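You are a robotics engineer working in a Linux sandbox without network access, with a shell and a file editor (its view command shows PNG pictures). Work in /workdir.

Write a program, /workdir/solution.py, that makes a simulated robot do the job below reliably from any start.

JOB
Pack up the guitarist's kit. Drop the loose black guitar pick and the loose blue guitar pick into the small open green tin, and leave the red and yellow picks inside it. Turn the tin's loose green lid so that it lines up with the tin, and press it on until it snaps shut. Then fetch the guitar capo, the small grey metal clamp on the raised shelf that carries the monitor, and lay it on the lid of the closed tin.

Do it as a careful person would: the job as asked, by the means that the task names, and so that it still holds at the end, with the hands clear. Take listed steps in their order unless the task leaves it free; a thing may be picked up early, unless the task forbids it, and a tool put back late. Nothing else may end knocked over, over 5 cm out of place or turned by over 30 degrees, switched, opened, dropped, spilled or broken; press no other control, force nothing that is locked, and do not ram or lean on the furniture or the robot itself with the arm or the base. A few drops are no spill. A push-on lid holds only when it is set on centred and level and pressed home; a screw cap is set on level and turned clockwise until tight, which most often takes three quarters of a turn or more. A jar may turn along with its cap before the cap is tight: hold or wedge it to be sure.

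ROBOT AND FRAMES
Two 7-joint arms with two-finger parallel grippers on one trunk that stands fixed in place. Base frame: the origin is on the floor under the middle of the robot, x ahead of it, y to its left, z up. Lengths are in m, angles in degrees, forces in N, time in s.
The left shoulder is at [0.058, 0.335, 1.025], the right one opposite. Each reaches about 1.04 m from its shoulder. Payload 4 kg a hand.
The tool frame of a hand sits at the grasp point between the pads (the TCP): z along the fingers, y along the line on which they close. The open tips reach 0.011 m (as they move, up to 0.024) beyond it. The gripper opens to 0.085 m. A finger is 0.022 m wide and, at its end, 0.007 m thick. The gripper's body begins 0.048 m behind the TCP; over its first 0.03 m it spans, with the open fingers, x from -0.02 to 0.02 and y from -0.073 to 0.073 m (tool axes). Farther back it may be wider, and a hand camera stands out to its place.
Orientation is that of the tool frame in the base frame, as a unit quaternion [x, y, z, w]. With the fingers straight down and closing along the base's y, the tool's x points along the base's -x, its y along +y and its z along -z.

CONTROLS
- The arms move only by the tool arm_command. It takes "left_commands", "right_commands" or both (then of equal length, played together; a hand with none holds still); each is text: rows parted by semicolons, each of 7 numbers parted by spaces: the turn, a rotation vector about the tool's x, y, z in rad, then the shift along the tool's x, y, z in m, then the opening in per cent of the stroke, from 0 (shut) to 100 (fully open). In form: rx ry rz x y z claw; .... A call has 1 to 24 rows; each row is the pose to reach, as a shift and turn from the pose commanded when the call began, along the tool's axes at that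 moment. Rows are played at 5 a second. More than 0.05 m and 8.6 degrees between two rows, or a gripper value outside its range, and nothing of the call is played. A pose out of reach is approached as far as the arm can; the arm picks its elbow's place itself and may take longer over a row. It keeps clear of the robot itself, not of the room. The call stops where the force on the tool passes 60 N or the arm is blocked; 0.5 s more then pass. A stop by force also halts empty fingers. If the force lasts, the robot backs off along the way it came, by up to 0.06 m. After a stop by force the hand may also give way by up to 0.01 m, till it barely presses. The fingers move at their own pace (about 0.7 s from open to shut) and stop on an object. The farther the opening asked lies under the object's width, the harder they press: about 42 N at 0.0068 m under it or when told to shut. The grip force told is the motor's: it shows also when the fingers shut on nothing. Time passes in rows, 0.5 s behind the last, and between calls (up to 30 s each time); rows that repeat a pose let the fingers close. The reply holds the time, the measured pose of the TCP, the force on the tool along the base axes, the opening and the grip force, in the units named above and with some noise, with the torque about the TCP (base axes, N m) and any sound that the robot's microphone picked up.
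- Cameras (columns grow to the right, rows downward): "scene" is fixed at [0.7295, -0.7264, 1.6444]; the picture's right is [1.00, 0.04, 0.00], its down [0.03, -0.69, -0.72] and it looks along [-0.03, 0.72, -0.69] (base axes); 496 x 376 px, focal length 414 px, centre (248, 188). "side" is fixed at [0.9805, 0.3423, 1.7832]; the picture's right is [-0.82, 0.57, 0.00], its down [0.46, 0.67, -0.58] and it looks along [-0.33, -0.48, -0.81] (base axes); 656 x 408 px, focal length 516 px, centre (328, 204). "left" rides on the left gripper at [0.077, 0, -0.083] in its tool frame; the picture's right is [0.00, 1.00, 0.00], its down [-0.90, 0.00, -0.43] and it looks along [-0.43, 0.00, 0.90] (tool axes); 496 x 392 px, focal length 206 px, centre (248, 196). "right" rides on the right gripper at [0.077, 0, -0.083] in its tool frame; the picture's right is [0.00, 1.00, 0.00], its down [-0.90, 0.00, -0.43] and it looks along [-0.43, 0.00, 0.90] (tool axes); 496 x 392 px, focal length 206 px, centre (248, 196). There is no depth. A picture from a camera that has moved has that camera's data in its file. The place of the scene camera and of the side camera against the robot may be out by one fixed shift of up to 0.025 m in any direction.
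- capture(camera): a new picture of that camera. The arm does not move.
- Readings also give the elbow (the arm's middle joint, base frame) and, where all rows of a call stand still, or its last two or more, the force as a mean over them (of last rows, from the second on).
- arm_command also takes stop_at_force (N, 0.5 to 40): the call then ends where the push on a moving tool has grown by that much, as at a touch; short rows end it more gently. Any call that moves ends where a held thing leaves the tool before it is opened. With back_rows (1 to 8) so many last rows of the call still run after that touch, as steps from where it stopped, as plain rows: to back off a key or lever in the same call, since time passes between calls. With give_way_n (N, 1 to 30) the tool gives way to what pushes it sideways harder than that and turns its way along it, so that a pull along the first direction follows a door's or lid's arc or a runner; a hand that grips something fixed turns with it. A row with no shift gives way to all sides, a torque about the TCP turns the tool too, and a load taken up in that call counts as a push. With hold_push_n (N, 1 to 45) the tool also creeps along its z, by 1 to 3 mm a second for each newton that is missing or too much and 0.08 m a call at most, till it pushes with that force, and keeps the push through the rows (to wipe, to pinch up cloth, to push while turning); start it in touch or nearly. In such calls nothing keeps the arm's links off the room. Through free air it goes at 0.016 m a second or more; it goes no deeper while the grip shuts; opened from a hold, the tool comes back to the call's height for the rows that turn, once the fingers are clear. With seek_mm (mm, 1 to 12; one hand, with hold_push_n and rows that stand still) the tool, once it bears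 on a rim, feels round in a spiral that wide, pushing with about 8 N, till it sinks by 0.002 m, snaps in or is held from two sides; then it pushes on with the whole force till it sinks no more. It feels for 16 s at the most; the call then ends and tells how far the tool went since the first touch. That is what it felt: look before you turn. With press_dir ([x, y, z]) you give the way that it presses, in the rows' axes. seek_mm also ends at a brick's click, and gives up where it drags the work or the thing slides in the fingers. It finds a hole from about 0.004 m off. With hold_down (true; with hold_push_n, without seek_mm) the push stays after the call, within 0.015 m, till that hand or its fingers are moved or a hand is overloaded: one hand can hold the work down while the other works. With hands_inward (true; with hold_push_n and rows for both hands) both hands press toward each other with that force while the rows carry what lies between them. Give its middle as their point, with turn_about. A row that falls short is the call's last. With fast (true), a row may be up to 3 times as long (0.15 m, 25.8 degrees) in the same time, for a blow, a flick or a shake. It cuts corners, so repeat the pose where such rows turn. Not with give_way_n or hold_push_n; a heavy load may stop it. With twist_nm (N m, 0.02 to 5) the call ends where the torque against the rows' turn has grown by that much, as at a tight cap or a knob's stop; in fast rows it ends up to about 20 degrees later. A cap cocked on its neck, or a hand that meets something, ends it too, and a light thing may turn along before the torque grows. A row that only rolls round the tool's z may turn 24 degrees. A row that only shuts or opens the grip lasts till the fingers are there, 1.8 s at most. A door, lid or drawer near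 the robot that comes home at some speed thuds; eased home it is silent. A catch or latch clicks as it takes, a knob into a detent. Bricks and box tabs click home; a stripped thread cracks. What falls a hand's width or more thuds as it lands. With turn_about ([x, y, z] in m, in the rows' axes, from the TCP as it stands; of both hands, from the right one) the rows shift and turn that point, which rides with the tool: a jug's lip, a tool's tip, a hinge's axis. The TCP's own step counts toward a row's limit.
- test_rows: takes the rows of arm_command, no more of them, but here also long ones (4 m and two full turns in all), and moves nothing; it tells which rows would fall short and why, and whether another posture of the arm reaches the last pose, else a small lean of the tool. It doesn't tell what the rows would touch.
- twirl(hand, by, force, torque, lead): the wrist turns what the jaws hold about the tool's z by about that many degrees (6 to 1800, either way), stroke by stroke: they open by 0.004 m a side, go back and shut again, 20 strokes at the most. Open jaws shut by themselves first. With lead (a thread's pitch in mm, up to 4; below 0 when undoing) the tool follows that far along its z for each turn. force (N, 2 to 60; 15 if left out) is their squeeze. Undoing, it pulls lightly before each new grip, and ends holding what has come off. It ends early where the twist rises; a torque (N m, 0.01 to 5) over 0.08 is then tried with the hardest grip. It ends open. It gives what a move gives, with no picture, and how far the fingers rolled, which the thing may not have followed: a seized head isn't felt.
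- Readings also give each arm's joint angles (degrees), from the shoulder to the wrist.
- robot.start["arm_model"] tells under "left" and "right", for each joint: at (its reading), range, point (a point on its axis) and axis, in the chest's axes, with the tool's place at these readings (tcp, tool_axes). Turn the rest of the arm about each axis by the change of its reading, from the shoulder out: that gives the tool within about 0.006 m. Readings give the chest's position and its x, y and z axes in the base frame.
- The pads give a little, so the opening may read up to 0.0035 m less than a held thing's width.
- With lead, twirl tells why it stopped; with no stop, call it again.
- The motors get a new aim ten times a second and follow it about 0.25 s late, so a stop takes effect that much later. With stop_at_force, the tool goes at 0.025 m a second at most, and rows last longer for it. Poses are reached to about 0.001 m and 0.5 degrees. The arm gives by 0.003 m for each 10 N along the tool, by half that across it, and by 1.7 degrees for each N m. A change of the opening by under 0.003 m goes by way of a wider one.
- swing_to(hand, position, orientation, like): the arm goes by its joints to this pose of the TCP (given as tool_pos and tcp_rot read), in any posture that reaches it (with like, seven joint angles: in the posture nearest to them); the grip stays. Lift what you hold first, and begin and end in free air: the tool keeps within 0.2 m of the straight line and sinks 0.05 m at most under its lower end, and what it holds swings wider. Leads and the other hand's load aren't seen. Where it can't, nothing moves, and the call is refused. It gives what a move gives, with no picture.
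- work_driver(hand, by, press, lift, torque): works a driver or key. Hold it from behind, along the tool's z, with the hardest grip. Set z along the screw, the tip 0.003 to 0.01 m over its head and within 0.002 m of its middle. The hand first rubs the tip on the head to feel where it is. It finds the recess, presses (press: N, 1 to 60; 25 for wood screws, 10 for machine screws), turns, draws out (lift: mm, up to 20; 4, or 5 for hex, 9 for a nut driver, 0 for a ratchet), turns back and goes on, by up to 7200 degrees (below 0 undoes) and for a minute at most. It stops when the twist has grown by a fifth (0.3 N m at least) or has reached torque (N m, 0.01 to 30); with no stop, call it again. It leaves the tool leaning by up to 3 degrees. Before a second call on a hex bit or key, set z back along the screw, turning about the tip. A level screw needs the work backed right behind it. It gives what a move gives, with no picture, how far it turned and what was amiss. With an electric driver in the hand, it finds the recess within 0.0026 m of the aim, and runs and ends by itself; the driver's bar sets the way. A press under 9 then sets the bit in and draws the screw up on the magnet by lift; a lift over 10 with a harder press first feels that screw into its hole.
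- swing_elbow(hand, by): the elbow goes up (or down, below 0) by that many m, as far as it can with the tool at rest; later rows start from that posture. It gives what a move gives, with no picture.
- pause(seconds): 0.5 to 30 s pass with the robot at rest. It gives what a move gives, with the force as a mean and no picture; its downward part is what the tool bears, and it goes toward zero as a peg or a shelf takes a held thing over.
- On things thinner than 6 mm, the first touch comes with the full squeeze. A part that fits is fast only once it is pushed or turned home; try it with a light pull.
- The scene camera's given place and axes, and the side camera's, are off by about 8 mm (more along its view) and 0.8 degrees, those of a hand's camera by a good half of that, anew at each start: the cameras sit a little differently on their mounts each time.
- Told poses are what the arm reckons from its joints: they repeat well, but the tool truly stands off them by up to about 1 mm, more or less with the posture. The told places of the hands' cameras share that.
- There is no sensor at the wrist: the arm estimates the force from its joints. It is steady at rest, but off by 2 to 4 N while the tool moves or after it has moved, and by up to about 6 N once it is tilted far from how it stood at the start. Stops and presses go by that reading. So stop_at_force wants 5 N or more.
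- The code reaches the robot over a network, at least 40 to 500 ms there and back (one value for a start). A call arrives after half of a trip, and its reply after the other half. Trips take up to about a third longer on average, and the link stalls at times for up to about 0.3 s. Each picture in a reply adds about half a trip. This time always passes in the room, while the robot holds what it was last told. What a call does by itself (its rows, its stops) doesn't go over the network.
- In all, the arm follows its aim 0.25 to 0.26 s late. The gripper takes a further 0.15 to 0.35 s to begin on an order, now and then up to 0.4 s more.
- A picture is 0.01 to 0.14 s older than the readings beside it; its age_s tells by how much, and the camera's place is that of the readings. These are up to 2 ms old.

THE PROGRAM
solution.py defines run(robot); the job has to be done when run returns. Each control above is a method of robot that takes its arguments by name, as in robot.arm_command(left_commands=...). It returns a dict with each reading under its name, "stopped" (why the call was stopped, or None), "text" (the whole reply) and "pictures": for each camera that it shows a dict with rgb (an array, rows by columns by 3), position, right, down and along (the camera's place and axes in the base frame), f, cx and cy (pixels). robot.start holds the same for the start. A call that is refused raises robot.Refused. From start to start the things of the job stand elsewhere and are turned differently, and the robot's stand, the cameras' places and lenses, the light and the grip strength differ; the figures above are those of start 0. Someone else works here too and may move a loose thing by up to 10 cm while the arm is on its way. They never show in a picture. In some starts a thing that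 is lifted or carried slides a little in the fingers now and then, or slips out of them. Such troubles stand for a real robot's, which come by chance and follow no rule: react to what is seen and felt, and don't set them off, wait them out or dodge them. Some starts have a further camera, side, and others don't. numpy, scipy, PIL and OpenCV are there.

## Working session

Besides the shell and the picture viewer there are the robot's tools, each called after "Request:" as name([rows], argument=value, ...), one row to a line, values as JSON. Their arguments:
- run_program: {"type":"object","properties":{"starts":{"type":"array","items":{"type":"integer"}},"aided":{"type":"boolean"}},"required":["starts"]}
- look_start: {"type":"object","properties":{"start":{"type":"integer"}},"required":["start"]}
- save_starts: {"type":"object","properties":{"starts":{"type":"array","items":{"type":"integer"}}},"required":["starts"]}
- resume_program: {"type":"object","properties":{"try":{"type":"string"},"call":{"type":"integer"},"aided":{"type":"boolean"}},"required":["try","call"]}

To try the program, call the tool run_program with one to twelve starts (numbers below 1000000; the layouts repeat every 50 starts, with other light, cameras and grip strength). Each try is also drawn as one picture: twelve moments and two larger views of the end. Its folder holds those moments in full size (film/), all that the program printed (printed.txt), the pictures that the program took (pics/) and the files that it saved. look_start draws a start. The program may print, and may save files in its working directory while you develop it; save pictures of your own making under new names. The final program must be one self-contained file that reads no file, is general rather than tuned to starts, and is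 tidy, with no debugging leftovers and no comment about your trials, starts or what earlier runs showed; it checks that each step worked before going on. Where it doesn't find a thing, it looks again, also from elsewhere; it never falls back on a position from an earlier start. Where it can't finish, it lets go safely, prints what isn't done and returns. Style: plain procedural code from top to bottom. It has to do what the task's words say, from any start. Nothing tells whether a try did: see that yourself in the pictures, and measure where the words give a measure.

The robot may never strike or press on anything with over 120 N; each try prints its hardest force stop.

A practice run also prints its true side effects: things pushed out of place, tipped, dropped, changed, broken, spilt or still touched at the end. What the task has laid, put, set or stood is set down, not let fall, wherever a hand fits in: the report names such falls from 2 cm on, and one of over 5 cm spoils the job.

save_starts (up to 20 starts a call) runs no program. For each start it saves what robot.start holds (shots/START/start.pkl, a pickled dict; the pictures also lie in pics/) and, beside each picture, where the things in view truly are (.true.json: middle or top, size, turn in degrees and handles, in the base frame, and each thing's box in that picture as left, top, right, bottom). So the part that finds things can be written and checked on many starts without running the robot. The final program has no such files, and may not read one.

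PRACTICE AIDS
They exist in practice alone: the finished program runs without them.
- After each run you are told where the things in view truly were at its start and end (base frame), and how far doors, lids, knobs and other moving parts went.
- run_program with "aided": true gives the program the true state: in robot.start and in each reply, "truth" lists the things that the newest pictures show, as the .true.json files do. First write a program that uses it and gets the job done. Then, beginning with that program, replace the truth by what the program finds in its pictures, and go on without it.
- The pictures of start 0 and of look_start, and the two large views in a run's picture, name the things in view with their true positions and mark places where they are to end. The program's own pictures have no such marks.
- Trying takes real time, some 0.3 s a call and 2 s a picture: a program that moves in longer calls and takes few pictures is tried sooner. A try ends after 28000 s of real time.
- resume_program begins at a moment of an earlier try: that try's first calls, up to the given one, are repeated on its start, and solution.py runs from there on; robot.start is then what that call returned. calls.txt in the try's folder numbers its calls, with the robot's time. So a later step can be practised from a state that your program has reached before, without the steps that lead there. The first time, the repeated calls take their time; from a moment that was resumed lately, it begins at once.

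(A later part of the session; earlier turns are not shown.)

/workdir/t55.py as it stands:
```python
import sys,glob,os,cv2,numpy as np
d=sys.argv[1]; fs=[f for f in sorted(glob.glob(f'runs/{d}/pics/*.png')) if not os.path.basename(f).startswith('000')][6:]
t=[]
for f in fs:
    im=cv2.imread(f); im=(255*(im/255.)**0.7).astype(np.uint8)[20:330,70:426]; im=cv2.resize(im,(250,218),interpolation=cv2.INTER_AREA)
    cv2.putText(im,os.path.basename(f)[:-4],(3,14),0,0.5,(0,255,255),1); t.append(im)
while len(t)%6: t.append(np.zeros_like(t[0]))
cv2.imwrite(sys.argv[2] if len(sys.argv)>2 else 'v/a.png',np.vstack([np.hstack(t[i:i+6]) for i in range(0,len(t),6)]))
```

Request:
run_program(starts=[1100,1102,1103,1104,1105,1106,1108,1109,1110,1111,1113,1114])

```text
start 1100: the program ran to its end; ended at 262 s after 127 calls; force stops 0; side effects: none; picture: runs/113_start1100/film.png
truly, at the start (base frame, m): guitar pick middle [0.654, 0.041, 0.821], turned -76.0 degrees; pick tin middle [0.542, 0.092, 0.83], turned 4.0 degrees; guitar pick middle [0.542, 0.0, 0.821], turned -122.0 degrees; guitar capo middle [0.988, -0.308, 0.987], turned -93.0 degrees; tin lid middle [0.63, 0.2, 0.824], turned -90.0 degrees; guitar pick middle [0.545, 0.075, 0.825], turned 94.0 degrees; guitar pick middle [0.542, 0.111, 0.825], turned 94.0 degrees
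truly, at the end (base frame, m): guitar pick middle [0.545, 0.085, 0.826], turned -40.0 degrees; pick tin middle [0.549, 0.088, 0.83], turned 4.0 degrees; guitar pick middle [0.549, 0.091, 0.827], turned -138.0 degrees; guitar capo middle [0.548, 0.093, 0.852], turned -59.0 degrees; tin lid middle [0.549, 0.088, 0.838], turned -176.0 degrees; gel wrist rest middle [0.596, -0.61, 0.828]; pop filter middle [0.378, -0.865, 1.02], turned to -0.0 degrees (shut 0.0, open -60.0); keypad zero key middle [0.71, -0.472, 0.827], slid to -0.0 (shut 0.0, open 0.002); second ctrl key middle [0.71, -0.376, 0.827], slid to -0.0 (shut 0.0, open 0.002); keypad enter key middle [0.719, -0.517, 0.827], slid to -0.0 (shut 0.0, open 0.002); menu key middle [0.71, -0.332, 0.827], slid to -0.0 (shut 0.0, open 0.002); second shift key middle [0.728, -0.364, 0.827], slid to -0.0 (shut 0.0, open 0.002); instant print middle [0.825, 0.472, 0.981], turned -86.0 degrees
truly, parts that move: keypad zero key slides from 0 (shut) to 2 (open) mm: -0 at the start, -0 to -0 on the way, -0 at the end; keypad dot key slides from 0 (shut) to 2 (open) mm: -0 at the start, -0 to -0 on the way, -0 at the end; second ctrl key slides from 0 (shut) to 2 (open) mm: -0 at the start, -0 to -0 on the way, -0 at the end; pop filter turns from 0 (shut) to -60 (open) degrees: -0 at the start, -0 to -0 on the way, -0 at the end; keypad enter key slides from 0 (shut) to 2 (open) mm: -0 at the start, -0 to -0 on the way, -0 at the end; keypad two key slides from 0 (shut) to 2 (open) mm: -0 at the start, -0 to -0 on the way, -0 at the end; menu key slides from 0 (shut) to 2 (open) mm: -0 at the start, -0 to -0 on the way, -0 at the end; keypad three key slides from 0 (shut) to 2 (open) mm: -0 at the start, -0 to -0 on the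 way, -0 at the end
Done.

start 1102: the program ran to its end; ended at 209 s after 98 calls; force stops 0; side effects: none; picture: runs/113_start1102/film.png
truly, at the start (base frame, m): guitar pick middle [0.536, -0.061, 0.821], turned 127.0 degrees; pick tin middle [0.82, 0.108, 0.83], turned -32.0 degrees; guitar pick middle [0.746, -0.056, 0.821], turned -87.0 degrees; guitar capo middle [0.988, -0.308, 0.987], turned -93.0 degrees; tin lid middle [0.63, 0.2, 0.824], turned -90.0 degrees
truly, at the end (base frame, m): guitar pick middle [0.827, 0.11, 0.826], turned 164.0 degrees; pick tin middle [0.828, 0.109, 0.83], turned -32.0 degrees; guitar pick middle [0.828, 0.109, 0.827], turned -17.0 degrees; guitar capo middle [0.83, 0.112, 0.852], turned -69.0 degrees; tin lid middle [0.828, 0.109, 0.838], turned -32.0 degrees; gel wrist rest middle [0.596, -0.61, 0.828]; keypad zero key middle [0.71, -0.472, 0.827], slid to -0.0 (shut 0.0, open 0.002); pop filter middle [0.378, -0.865, 1.02], turned to -0.0 degrees (shut 0.0, open -60.0); forward arrow key middle [0.71, -0.44, 0.827], slid to -0.0 (shut 0.0, open 0.002); keypad dot key middle [0.71, -0.499, 0.827], slid to -0.0 (shut 0.0, open 0.002); down arrow key middle [0.71, -0.421, 0.827], slid to -0.0 (shut 0.0, open 0.002); back arrow key middle [0.71, -0.403, 0.827], slid to -0.0 (shut 0.0, open 0.002); second ctrl key middle [0.71, -0.376, 0.827], slid to -0.0 (shut 0.0, open 0.002); keypad enter key middle [0.719, -0.517, 0.827], slid to -0.0 (shut 0.0, open 0.002); second fn key middle [0.71, -0.353, 0.827], slid to -0.0 (shut 0.0, open 0.002); menu key middle [0.71, -0.332, 0.827], slid to -0.0 (shut 0.0, open 0.002)
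truly, parts that move: keypad zero key slides from 0 (shut) to 2 (open) mm: -0 at the start, -0 to -0 on the way, -0 at the end; back arrow key slides from 0 (shut) to 2 (open) mm: -0 at the start, -0 to -0 on the way, -0 at the end; second ctrl key slides from 0 (shut) to 2 (open) mm: -0 at the start, -0 to -0 on the way, -0 at the end; pop filter turns from 0 (shut) to -60 (open) degrees: -0 at the start, -0 to -0 on the way, -0 at the end; second fn key slides from 0 (shut) to 2 (open) mm: -0 at the start, -0 to -0 on the way, -0 at the end; keypad enter key slides from 0 (shut) to 2 (open) mm: -0 at the start, -0 to -0 on the way, -0 at the end; menu key slides from 0 (shut) to 2 (open) mm: -0 at the start, -0 to -0 on the way, -0 at the end; second shift key slides from 0 (shut) to 2 (open) mm: -0 at the start, -0 to -0 on the way, -0 at the end
Done.

start 1103: the program ran to its end; ended at 205 s after 95 calls; force stops 0; side effects: none; picture: runs/113_start1103/film.png
truly, at the start (base frame, m): guitar pick middle [0.754, 0.016, 0.821], turned -174.0 degrees; pick tin middle [0.737, -0.06, 0.83], turned 130.0 degrees; guitar pick middle [0.657, 0.281, 0.821], turned 22.0 degrees; guitar capo middle [0.988, -0.358, 0.987], turned -93.0 degrees; tin lid middle [0.63, 0.15, 0.824], turned -90.0 degrees
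truly, at the end (base frame, m): guitar pick middle [0.748, -0.056, 0.826], turned 137.0 degrees; pick tin middle [0.745, -0.061, 0.83], turned 131.0 degrees; guitar pick middle [0.746, -0.06, 0.827], turned -28.0 degrees; guitar capo middle [0.748, -0.06, 0.853], turned -79.0 degrees; tin lid middle [0.745, -0.061, 0.839], turned -49.0 degrees; gel wrist rest middle [0.596, -0.66, 0.828]; back arrow key middle [0.71, -0.453, 0.827], slid to -0.0 (shut 0.0, open 0.002); down arrow key middle [0.71, -0.471, 0.827], slid to -0.0 (shut 0.0, open 0.002); forward arrow key middle [0.71, -0.49, 0.827], slid to -0.0 (shut 0.0, open 0.002); second ctrl key middle [0.71, -0.426, 0.827], slid to -0.0 (shut 0.0, open 0.002); second fn key middle [0.71, -0.403, 0.827], slid to -0.0 (shut 0.0, open 0.002); keypad zero key middle [0.71, -0.522, 0.827], slid to -0.0 (shut 0.0, open 0.002); menu key middle [0.71, -0.382, 0.827], slid to -0.0 (shut 0.0, open 0.002); second alt key middle [0.71, -0.359, 0.827], slid to -0.0 (shut 0.0, open 0.002); up arrow key middle [0.728, -0.471, 0.827], slid to -0.0 (shut 0.0, open 0.002); second shift key middle [0.728, -0.414, 0.827], slid to -0.0 (shut 0.0, open 0.002)
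truly, parts that move: back arrow key slides from 0 (shut) to 2 (open) mm: -0 at the start, -0 to -0 on the way, -0 at the end; second ctrl key slides from 0 (shut) to 2 (open) mm: -0 at the start, -0 to -0 on the way, -0 at the end; down arrow key slides from 0 (shut) to 2 (open) mm: -0 at the start, -0 to -0 on the way, -0 at the end; forward arrow key slides from 0 (shut) to 2 (open) mm: -0 at the start, -0 to -0 on the way, -0 at the end; second fn key slides from 0 (shut) to 2 (open) mm: -0 at the start, -0 to -0 on the way, -0 at the end; menu key slides from 0 (shut) to 2 (open) mm: -0 at the start, -0 to -0 on the way, -0 at the end; keypad zero key slides from 0 (shut) to 2 (open) mm: -0 at the start, -0 to -0 on the way, -0 at the end; second alt key slides from 0 (shut) to 2 (open) mm: -0 at the start, -0 to -0 on the way, -0 at the end
Done.

start 1104: the program ran to its end; ended at 202 s after 107 calls; force stops 0; side effects: none; picture: runs/113_start1104/film.png
truly, at the start (base frame, m): guitar pick middle [0.593, -0.007, 0.821], turned 127.0 degrees; pick tin middle [0.766, 0.043, 0.83], turned 180.0 degrees; guitar pick middle [0.581, 0.055, 0.821], turned -40.0 degrees; guitar capo middle [0.988, -0.258, 0.987], turned -93.0 degrees; tin lid middle [0.63, 0.25, 0.824], turned -90.0 degrees
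truly, at the end (base frame, m): guitar pick middle [0.757, 0.039, 0.826], turned 165.0 degrees; pick tin middle [0.759, 0.039, 0.83], turned -172.0 degrees; guitar pick middle [0.758, 0.039, 0.827], turned -15.0 degrees; guitar capo middle [0.762, 0.041, 0.852], turned -69.0 degrees; tin lid middle [0.759, 0.039, 0.838], turned -172.0 degrees; gel wrist rest middle [0.596, -0.56, 0.828]; pop filter middle [0.378, -0.815, 1.02], turned to -0.0 degrees (shut 0.0, open -60.0); instant print middle [0.825, 0.522, 0.981], turned -86.0 degrees
truly, parts that move: pop filter turns from 0 (shut) to -60 (open) degrees: -0 at the start, -0 to -0 on the way, -0 at the end; keypad dot key slides from 0 (shut) to 2 (open) mm: -0 at the start, -0 to -0 on the way, -0 at the end; keypad zero key slides from 0 (shut) to 2 (open) mm: -0 at the start, -0 to -0 on the way, -0 at the end; forward arrow key slides from 0 (shut) to 2 (open) mm: -0 at the start, -0 to -0 on the way, -0 at the end; down arrow key slides from 0 (shut) to 2 (open) mm: -0 at the start, -0 to -0 on the way, -0 at the end; keypad enter key slides from 0 (shut) to 2 (open) mm: -0 at the start, -0 to -0 on the way, -0 at the end; back arrow key slides from 0 (shut) to 2 (open) mm: -0 at the start, -0 to -0 on the way, -0 at the end; keypad three key slides from 0 (shut) to 2 (open) mm: -0 at the start, -0 to -0 on the way, -0 at the end
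Done.

start 1105: the program ran to its end; ended at 239 s after 116 calls; force stops 0; side effects: none; picture: runs/113_start1105/film.png
truly, at the start (base frame, m): guitar pick middle [0.523, -0.075, 0.821], turned -90.0 degrees; pick tin middle [0.79, -0.012, 0.83], turned -30.0 degrees; guitar pick middle [0.785, 0.122, 0.821], turned 137.0 degrees; guitar capo middle [0.988, -0.308, 0.987], turned -93.0 degrees; tin lid middle [0.63, 0.2, 0.824], turned -90.0 degrees
truly, at the end (base frame, m): guitar pick middle [0.797, -0.013, 0.825], turned -156.0 degrees; pick tin middle [0.797, -0.011, 0.83], turned -30.0 degrees; guitar pick middle [0.798, -0.01, 0.826], turned 154.0 degrees; guitar capo middle [0.799, -0.01, 0.853], turned -79.0 degrees; tin lid middle [0.797, -0.011, 0.839], turned -30.0 degrees; gel wrist rest middle [0.596, -0.61, 0.828]; pop filter middle [0.378, -0.865, 1.02], turned to -0.0 degrees (shut 0.0, open -60.0); menu key middle [0.71, -0.332, 0.827], slid to -0.0 (shut 0.0, open 0.002); second shift key middle [0.728, -0.364, 0.827], slid to -0.0 (shut 0.0, open 0.002); second alt key middle [0.71, -0.309, 0.827], slid to -0.0 (shut 0.0, open 0.002); instant print middle [0.825, 0.472, 0.981], turned -86.0 degrees; slash key middle [0.728, -0.33, 0.827], slid to -0.0 (shut 0.0, open 0.002); enter key middle [0.746, -0.369, 0.827], slid to -0.0 (shut 0.0, open 0.002)
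truly, parts that move: down arrow key slides from 0 (shut) to 2 (open) mm: -0 at the start, -0 to -0 on the way, -0 at the end; back arrow key slides from 0 (shut) to 2 (open) mm: -0 at the start, -0 to -0 on the way, -0 at the end; second ctrl key slides from 0 (shut) to 2 (open) mm: -0 at the start, -0 to -0 on the way, -0 at the end; second fn key slides from 0 (shut) to 2 (open) mm: -0 at the start, -0 to -0 on the way, -0 at the end; pop filter turns from 0 (shut) to -60 (open) degrees: -0 at the start, -0 to -0 on the way, -0 at the end; keypad enter key slides from 0 (shut) to 2 (open) mm: -0 at the start, -0 to -0 on the way, -0 at the end; up arrow key slides from 0 (shut) to 2 (open) mm: -0 at the start, -0 to -0 on the way, -0 at the end; menu key slides from 0 (shut) to 2 (open) mm: -0 at the start, -0 to -0 on the way, -0 at the end
Done.

start 1106: the program ran to its end; ended at 252 s after 132 calls; force stops 0; side effects: none; picture: runs/113_start1106/film.png
truly, at the start (base frame, m): guitar pick middle [0.646, -0.012, 0.821], turned -169.0 degrees; pick tin middle [0.684, 0.073, 0.83], turned -24.0 degrees; guitar pick middle [0.756, 0.315, 0.821], turned -25.0 degrees; guitar capo middle [0.988, -0.308, 0.987], turned -93.0 degrees; tin lid middle [0.63, 0.2, 0.824], turned -90.0 degrees
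truly, at the end (base frame, m): guitar pick middle [0.693, 0.072, 0.825], turned -146.0 degrees; pick tin middle [0.694, 0.073, 0.83], turned -25.0 degrees; guitar capo middle [0.697, 0.078, 0.853], turned -69.0 degrees; tin lid middle [0.694, 0.073, 0.839], turned -25.0 degrees; gel wrist rest middle [0.596, -0.61, 0.828]; pop filter middle [0.378, -0.865, 1.02], turned to -0.0 degrees (shut 0.0, open -60.0); forward arrow key middle [0.71, -0.44, 0.827], slid to -0.0 (shut 0.0, open 0.002); down arrow key middle [0.71, -0.421, 0.827], slid to -0.0 (shut 0.0, open 0.002); back arrow key middle [0.71, -0.403, 0.827], slid to -0.0 (shut 0.0, open 0.002); second ctrl key middle [0.71, -0.376, 0.827], slid to -0.0 (shut 0.0, open 0.002); second fn key middle [0.71, -0.353, 0.827], slid to -0.0 (shut 0.0, open 0.002); up arrow key middle [0.728, -0.421, 0.827], slid to -0.0 (shut 0.0, open 0.002); menu key middle [0.71, -0.332, 0.827], slid to -0.0 (shut 0.0, open 0.002); second shift key middle [0.728, -0.364, 0.827], slid to -0.0 (shut 0.0, open 0.002); second alt key middle [0.71, -0.309, 0.827], slid to -0.0 (shut 0.0, open 0.002); instant print middle [0.825, 0.472, 0.981], turned -86.0 degrees
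truly, parts that move: forward arrow key slides from 0 (shut) to 2 (open) mm: -0 at the start, -0 to -0 on the way, -0 at the end; keypad zero key slides from 0 (shut) to 2 (open) mm: -0 at the start, -0 to -0 on the way, -0 at the end; down arrow key slides from 0 (shut) to 2 (open) mm: -0 at the start, -0 to -0 on the way, -0 at the end; back arrow key slides from 0 (shut) to 2 (open) mm: -0 at the start, -0 to -0 on the way, -0 at the end; second ctrl key slides from 0 (shut) to 2 (open) mm: -0 at the start, -0 to -0 on the way, -0 at the end; pop filter turns from 0 (shut) to -60 (open) degrees: -0 at the start, -0 to -0 on the way, -0 at the end; second fn key slides from 0 (shut) to 2 (open) mm: -0 at the start, -0 to -0 on the way, -0 at the end; keypad enter key slides from 0 (shut) to 2 (open) mm: -0 at the start, -0 to -0 on the way, -0 at the end
Done.

start 1108: the program ran to its end; ended at 269 s after 136 calls; force stops 0; side effects: none; picture: runs/113_start1108/film.png
truly, at the start (base frame, m): guitar pick middle [0.548, -0.042, 0.821], turned 72.0 degrees; pick tin middle [0.698, 0.0, 0.83], turned 103.0 degrees; guitar pick middle [0.6, -0.051, 0.821], turned -59.0 degrees; guitar capo middle [0.988, -0.358, 0.987], turned -93.0 degrees; tin lid middle [0.63, 0.15, 0.824], turned -90.0 degrees; fn key middle [0.71, -0.204, 0.827], slid to -0.0 (shut 0.0, open 0.002); alt key middle [0.71, -0.227, 0.827], slid to -0.0 (shut 0.0, open 0.002); ctrl key middle [0.71, -0.178, 0.827], slid to -0.0 (shut 0.0, open 0.002)
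truly, at the end (base frame, m): guitar pick middle [0.703, -0.006, 0.825], turned 26.0 degrees; pick tin middle [0.702, -0.007, 0.83], turned 102.0 degrees; guitar pick middle [0.703, -0.007, 0.827], turned -28.0 degrees; guitar capo middle [0.701, -0.009, 0.853], turned 131.0 degrees; tin lid middle [0.702, -0.007, 0.839], turned -78.0 degrees; gel wrist rest middle [0.596, -0.66, 0.828]; second ctrl key middle [0.71, -0.426, 0.827], slid to -0.0 (shut 0.0, open 0.002); keypad zero key middle [0.71, -0.522, 0.827], slid to -0.0 (shut 0.0, open 0.002); menu key middle [0.71, -0.382, 0.827], slid to -0.0 (shut 0.0, open 0.002); second alt key middle [0.71, -0.359, 0.827], slid to -0.0 (shut 0.0, open 0.002); second shift key middle [0.728, -0.414, 0.827], slid to -0.0 (shut 0.0, open 0.002); keypad enter key middle [0.719, -0.567, 0.827], slid to -0.0 (shut 0.0, open 0.002); slash key middle [0.728, -0.38, 0.827], slid to -0.0 (shut 0.0, open 0.002); dot key middle [0.728, -0.361, 0.827], slid to -0.0 (shut 0.0, open 0.002); enter key middle [0.746, -0.419, 0.827], slid to -0.0 (shut 0.0, open 0.002); comma key middle [0.728, -0.343, 0.827], slid to -0.0 (shut 0.0, open 0.002)
truly, parts that move: fn key slides from 0 (shut) to 2 (open) mm: -0 at the start, -0 to -0 on the way, -0 at the end; alt key slides from 0 (shut) to 2 (open) mm: -0 at the start, -0 to -0 on the way, -0 at the end; ctrl key slides from 0 (shut) to 2 (open) mm: -0 at the start, -0 to -0 on the way, -0 at the end; back arrow key slides from 0 (shut) to 2 (open) mm: -0 at the start, -0 to -0 on the way, -0 at the end; down arrow key slides from 0 (shut) to 2 (open) mm: -0 at the start, -0 to -0 on the way, -0 at the end; second ctrl key slides from 0 (shut) to 2 (open) mm: -0 at the start, -0 to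 -0 on the way, -0 at the end; forward arrow key slides from 0 (shut) to 2 (open) mm: -0 at the start, -0 to -0 on the way, -0 at the end; second fn key slides from 0 (shut) to 2 (open) mm: -0 at the start, -0 to -0 on the way, -0 at the end
Done.

start 1109: the program ran to its end; ended at 260 s after 127 calls; force stops 0; side effects: none; picture: runs/113_start1109/film.png
truly, at the start (base frame, m): guitar pick middle [0.638, -0.051, 0.821], turned -27.0 degrees; pick tin middle [0.551, 0.043, 0.83], turned 19.0 degrees; guitar pick middle [0.621, 0.06, 0.821], turned 97.0 degrees; guitar capo middle [0.988, -0.358, 0.987], turned -93.0 degrees; tin lid middle [0.63, 0.15, 0.824], turned -90.0 degrees; guitar pick middle [0.547, 0.061, 0.825], turned 109.0 degrees; guitar pick middle [0.558, 0.027, 0.825], turned 109.0 degrees
truly, at the end (base frame, m): guitar pick middle [0.561, 0.042, 0.826], turned -30.0 degrees; pick tin middle [0.561, 0.043, 0.83], turned 19.0 degrees; guitar pick middle [0.568, 0.043, 0.826], turned 84.0 degrees; guitar capo middle [0.561, 0.043, 0.852], turned -60.0 degrees; tin lid middle [0.561, 0.043, 0.838], turned -161.0 degrees; gel wrist rest middle [0.596, -0.66, 0.828]; back arrow key middle [0.71, -0.453, 0.827], slid to -0.0 (shut 0.0, open 0.002); down arrow key middle [0.71, -0.471, 0.827], slid to -0.0 (shut 0.0, open 0.002); forward arrow key middle [0.71, -0.49, 0.827], slid to -0.0 (shut 0.0, open 0.002); second ctrl key middle [0.71, -0.426, 0.827], slid to -0.0 (shut 0.0, open 0.002); second fn key middle [0.71, -0.403, 0.827], slid to -0.0 (shut 0.0, open 0.002); keypad zero key middle [0.71, -0.522, 0.827], slid to -0.0 (shut 0.0, open 0.002); menu key middle [0.71, -0.382, 0.827], slid to -0.0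 (shut 0.0, open 0.002); second alt key middle [0.71, -0.359, 0.827], slid to -0.0 (shut 0.0, open 0.002); up arrow key middle [0.728, -0.471, 0.827], slid to -0.0 (shut 0.0, open 0.002); second shift key middle [0.728, -0.414, 0.827], slid to -0.0 (shut 0.0, open 0.002)
truly, parts that move: back arrow key slides from 0 (shut) to 2 (open) mm: -0 at the start, -0 to -0 on the way, -0 at the end; second ctrl key slides from 0 (shut) to 2 (open) mm: -0 at the start, -0 to -0 on the way, -0 at the end; down arrow key slides from 0 (shut) to 2 (open) mm: -0 at the start, -0 to -0 on the way, -0 at the end; forward arrow key slides from 0 (shut) to 2 (open) mm: -0 at the start, -0 to -0 on the way, -0 at the end; second fn key slides from 0 (shut) to 2 (open) mm: -0 at the start, -0 to -0 on the way, -0 at the end; menu key slides from 0 (shut) to 2 (open) mm: -0 at the start, -0 to -0 on the way, -0 at the end; keypad zero key slides from 0 (shut) to 2 (open) mm: -0 at the start, -0 to -0 on the way, -0 at the end; second alt key slides from 0 (shut) to 2 (open) mm: -0 at the start, -0 to -0 on the way, -0 at the end
Done.

start 1110: the program ran to its end; ended at 196 s after 108 calls; force stops 0; side effects: none; picture: runs/113_start1110/film.png
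truly, at the start (base frame, m): guitar pick middle [0.813, -0.067, 0.821], turned 39.0 degrees; pick tin middle [0.557, 0.021, 0.83], turned 97.0 degrees; guitar pick middle [0.774, -0.011, 0.821], turned -168.0 degrees; guitar capo middle [0.988, -0.308, 0.987], turned -93.0 degrees; tin lid middle [0.63, 0.2, 0.824], turned -90.0 degrees; guitar pick middle [0.538, 0.02, 0.825], turned -173.0 degrees; guitar pick middle [0.574, 0.025, 0.825], turned -173.0 degrees
truly, at the end (base frame, m): guitar pick middle [0.561, 0.022, 0.825], turned 37.0 degrees; pick tin middle [0.559, 0.021, 0.83], turned 99.0 degrees; guitar pick middle [0.56, 0.023, 0.826], turned -144.0 degrees; guitar capo middle [0.557, 0.025, 0.852], turned -39.0 degrees; tin lid middle [0.559, 0.021, 0.838], turned -81.0 degrees; gel wrist rest middle [0.596, -0.61, 0.828]; keypad zero key middle [0.71, -0.472, 0.827], slid to -0.0 (shut 0.0, open 0.002); forward arrow key middle [0.71, -0.44, 0.827], slid to -0.0 (shut 0.0, open 0.002); pop filter middle [0.378, -0.865, 1.02], turned to -0.0 degrees (shut 0.0, open -60.0); down arrow key middle [0.71, -0.421, 0.827], slid to -0.0 (shut 0.0, open 0.002); keypad dot key middle [0.71, -0.499, 0.827], slid to -0.0 (shut 0.0, open 0.002); back arrow key middle [0.71, -0.403, 0.827], slid to -0.0 (shut 0.0, open 0.002); second ctrl key middle [0.71, -0.376, 0.827], slid to -0.0 (shut 0.0, open 0.002); keypad enter key middle [0.719, -0.517, 0.827], slid to -0.0 (shut 0.0, open 0.002); second fn key middle [0.71, -0.353, 0.827], slid to -0.0 (shut 0.0, open 0.002); keypad one key middle [0.728, -0.462, 0.827], slid to -0.0 (shut 0.0, open 0.002)
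truly, parts that move: forward arrow key slides from 0 (shut) to 2 (open) mm: -0 at the start, -0 to -0 on the way, -0 at the end; keypad zero key slides from 0 (shut) to 2 (open) mm: -0 at the start, -0 to -0 on the way, -0 at the end; down arrow key slides from 0 (shut) to 2 (open) mm: -0 at the start, -0 to -0 on the way, -0 at the end; back arrow key slides from 0 (shut) to 2 (open) mm: -0 at the start, -0 to -0 on the way, -0 at the end; keypad dot key slides from 0 (shut) to 2 (open) mm: -0 at the start, -0 to -0 on the way, -0 at the end; second ctrl key slides from 0 (shut) to 2 (open) mm: -0 at the start, -0 to -0 on the way, -0 at the end; pop filter turns from 0 (shut) to -60 (open) degrees: -0 at the start, -0 to -0 on the way, -0 at the end; second fn key slides from 0 (shut) to 2 (open) mm: -0 at the start, -0 to -0 on the way, -0 at the end
Done.

start 1111: the program ran to its end; ended at 220 s after 100 calls; force stops 0; side effects: none; picture: runs/113_start1111/film.png
truly, at the start (base frame, m): guitar pick middle [0.813, -0.052, 0.821], turned 179.0 degrees; pick tin middle [0.709, 0.066, 0.83], turned -5.0 degrees; guitar pick middle [0.609, 0.137, 0.821], turned 23.0 degrees; guitar capo middle [0.988, -0.308, 0.987], turned -93.0 degrees; tin lid middle [0.63, 0.2, 0.824], turned -90.0 degrees
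truly, at the end (base frame, m): guitar pick middle [0.714, 0.064, 0.826], turned -149.0 degrees; pick tin middle [0.715, 0.063, 0.83], turned -5.0 degrees; guitar pick middle [0.713, 0.062, 0.827], turned 31.0 degrees; guitar capo middle [0.717, 0.064, 0.853], turned -69.0 degrees; tin lid middle [0.715, 0.062, 0.839], turned 175.0 degrees; gel wrist rest middle [0.596, -0.609, 0.828]; pop filter middle [0.378, -0.865, 1.02], turned to -0.0 degrees (shut 0.0, open -60.0); forward arrow key middle [0.71, -0.439, 0.827], slid to -0.0 (shut 0.0, open 0.002); down arrow key middle [0.71, -0.421, 0.827], slid to -0.0 (shut 0.0, open 0.002); back arrow key middle [0.71, -0.403, 0.827], slid to -0.0 (shut 0.0, open 0.002); second ctrl key middle [0.71, -0.375, 0.827], slid to -0.0 (shut 0.0, open 0.002); second fn key middle [0.71, -0.353, 0.827], slid to -0.0 (shut 0.0, open 0.002); up arrow key middle [0.728, -0.421, 0.827], slid to -0.0 (shut 0.0, open 0.002); menu key middle [0.71, -0.332, 0.827], slid to -0.0 (shut 0.0, open 0.002); second shift key middle [0.728, -0.364, 0.827], slid to -0.0 (shut 0.0, open 0.002); second alt key middle [0.71, -0.309, 0.827], slid to -0.0 (shut 0.0, open 0.002)
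truly, parts that move: forward arrow key slides from 0 (shut) to 2 (open) mm: -0 at the start, -0 to -0 on the way, -0 at the end; keypad zero key slides from 0 (shut) to 2 (open) mm: -0 at the start, -0 to -0 on the way, -0 at the end; down arrow key slides from 0 (shut) to 2 (open) mm: -0 at the start, -0 to -0 on the way, -0 at the end; back arrow key slides from 0 (shut) to 2 (open) mm: -0 at the start, -0 to -0 on the way, -0 at the end; keypad dot key slides from 0 (shut) to 2 (open) mm: -0 at the start, -0 to -0 on the way, -0 at the end; second ctrl key slides from 0 (shut) to 2 (open) mm: -0 at the start, -0 to -0 on the way, -0 at the end; pop filter turns from 0 (shut) to -60 (open) degrees: -0 at the start, -0 to -0 on the way, -0 at the end; second fn key slides from 0 (shut) to 2 (open) mm: -0 at the start, -0 to -0 on the way, -0 at the end
Done.

start 1113: the program ran to its end; ended at 239 s after 118 calls; force stops 0; side effects: none; picture: runs/113_start1113/film.png
truly, at the start (base frame, m): guitar pick middle [0.731, -0.128, 0.821], turned -126.0 degrees; pick tin middle [0.825, 0.004, 0.83], turned 95.0 degrees; guitar pick middle [0.83, 0.061, 0.821], turned 98.0 degrees; guitar capo middle [0.988, -0.358, 0.987], turned -93.0 degrees; tin lid middle [0.63, 0.15, 0.824], turned -90.0 degrees
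truly, at the end (base frame, m): guitar pick middle [0.831, 0.003, 0.825], turned -155.0 degrees; pick tin middle [0.831, 0.001, 0.83], turned 96.0 degrees; guitar pick middle [0.837, 0.002, 0.827], turned 92.0 degrees; guitar capo middle [0.831, 0.004, 0.852], turned -50.0 degrees; tin lid middle [0.831, 0.001, 0.838], turned -84.0 degrees; gel wrist rest middle [0.596, -0.66, 0.828]; back arrow key middle [0.71, -0.453, 0.827], slid to -0.0 (shut 0.0, open 0.002); down arrow key middle [0.71, -0.471, 0.827], slid to -0.0 (shut 0.0, open 0.002); forward arrow key middle [0.71, -0.49, 0.827], slid to -0.0 (shut 0.0, open 0.002); second ctrl key middle [0.71, -0.426, 0.827], slid to -0.0 (shut 0.0, open 0.002); second fn key middle [0.71, -0.403, 0.827], slid to -0.0 (shut 0.0, open 0.002); keypad zero key middle [0.71, -0.522, 0.827], slid to -0.0 (shut 0.0, open 0.002); menu key middle [0.71, -0.382, 0.827], slid to -0.0 (shut 0.0, open 0.002); second alt key middle [0.71, -0.359, 0.827], slid to -0.0 (shut 0.0, open 0.002); up arrow key middle [0.728, -0.471, 0.827], slid to -0.0 (shut 0.0, open 0.002); second shift key middle [0.728, -0.414, 0.827], slid to -0.0 (shut 0.0, open 0.002)
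truly, parts that move: back arrow key slides from 0 (shut) to 2 (open) mm: -0 at the start, -0 to -0 on the way, -0 at the end; down arrow key slides from 0 (shut) to 2 (open) mm: -0 at the start, -0 to -0 on the way, -0 at the end; second ctrl key slides from 0 (shut) to 2 (open) mm: -0 at the start, -0 to -0 on the way, -0 at the end; forward arrow key slides from 0 (shut) to 2 (open) mm: -0 at the start, -0 to -0 on the way, -0 at the end; second fn key slides from 0 (shut) to 2 (open) mm: -0 at the start, -0 to -0 on the way, -0 at the end; menu key slides from 0 (shut) to 2 (open) mm: -0 at the start, -0 to -0 on the way, -0 at the end; keypad zero key slides from 0 (shut) to 2 (open) mm: -0 at the start, -0 to -0 on the way, -0 at the end; second alt key slides from 0 (shut) to 2 (open) mm: -0 at the start, -0 to -0 on the way, -0 at the end
Done.

start 1114: the program ran to its end; ended at 184 s after 99 calls; force stops 0; side effects: none; picture: runs/113_start1114/film.png
truly, at the start (base frame, m): guitar pick middle [0.512, -0.032, 0.821], turned 21.0 degrees; pick tin middle [0.597, 0.014, 0.83], turned 23.0 degrees; guitar pick middle [0.693, 0.04, 0.821], turned -131.0 degrees; guitar capo middle [0.988, -0.308, 0.987], turned -93.0 degrees; tin lid middle [0.63, 0.2, 0.824], turned -90.0 degrees
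truly, at the end (base frame, m): guitar pick middle [0.603, 0.012, 0.826], turned 33.0 degrees; pick tin middle [0.605, 0.012, 0.83], turned 22.0 degrees; guitar pick middle [0.603, 0.012, 0.827], turned -147.0 degrees; guitar capo middle [0.608, 0.016, 0.852], turned -69.0 degrees; tin lid middle [0.605, 0.012, 0.838], turned -158.0 degrees; gel wrist rest middle [0.596, -0.61, 0.828]; keypad zero key middle [0.71, -0.472, 0.827], slid to -0.0 (shut 0.0, open 0.002); forward arrow key middle [0.71, -0.44, 0.827], slid to -0.0 (shut 0.0, open 0.002); pop filter middle [0.378, -0.865, 1.02], turned to -0.0 degrees (shut 0.0, open -60.0); down arrow key middle [0.71, -0.421, 0.827], slid to -0.0 (shut 0.0, open 0.002); keypad dot key middle [0.71, -0.499, 0.827], slid to -0.0 (shut 0.0, open 0.002); back arrow key middle [0.71, -0.403, 0.827], slid to -0.0 (shut 0.0, open 0.002); second ctrl key middle [0.71, -0.376, 0.827], slid to -0.0 (shut 0.0, open 0.002); keypad enter key middle [0.719, -0.517, 0.827], slid to -0.0 (shut 0.0, open 0.002); second fn key middle [0.71, -0.353, 0.827], slid to -0.0 (shut 0.0, open 0.002); keypad one key middle [0.728, -0.462, 0.827], slid to -0.0 (shut 0.0, open 0.002)
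truly, parts that move: forward arrow key slides from 0 (shut) to 2 (open) mm: -0 at the start, -0 to -0 on the way, -0 at the end; keypad zero key slides from 0 (shut) to 2 (open) mm: -0 at the start, -0 to -0 on the way, -0 at the end; down arrow key slides from 0 (shut) to 2 (open) mm: -0 at the start, -0 to -0 on the way, -0 at the end; back arrow key slides from 0 (shut) to 2 (open) mm: -0 at the start, -0 to -0 on the way, -0 at the end; keypad dot key slides from 0 (shut) to 2 (open) mm: -0 at the start, -0 to -0 on the way, -0 at the end; second ctrl key slides from 0 (shut) to 2 (open) mm: -0 at the start, -0 to -0 on the way, -0 at the end; pop filter turns from 0 (shut) to -60 (open) degrees: -0 at the start, -0 to -0 on the way, -0 at the end; second fn key slides from 0 (shut) to 2 (open) mm: -0 at the start, -0 to -0 on the way, -0 at the end
Done.
```

```bash
cd /workdir && python3 t55.py 113_start1106 v/a.png; ls runs/113_start1106/pics | grep png | tr '\n' ' '
```

```text
000_left.png 000_right.png 000_scene.png 000_side.png 007_left.png 009_left.png 011_left.png 015_right.png 017_right.png 020_right.png 024_right.png 033_right.png 040_right.png 047_left.png 062_left.png 065_left.png 069_right.png 073_left.png 077_left.png 091_left.png 093_left.png 101_left.png 108_left.png 112_left.png 116_left.png 124_left.png 132_left.png 138_right.png 140_right.png 150_right.png 156_right.png 
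```

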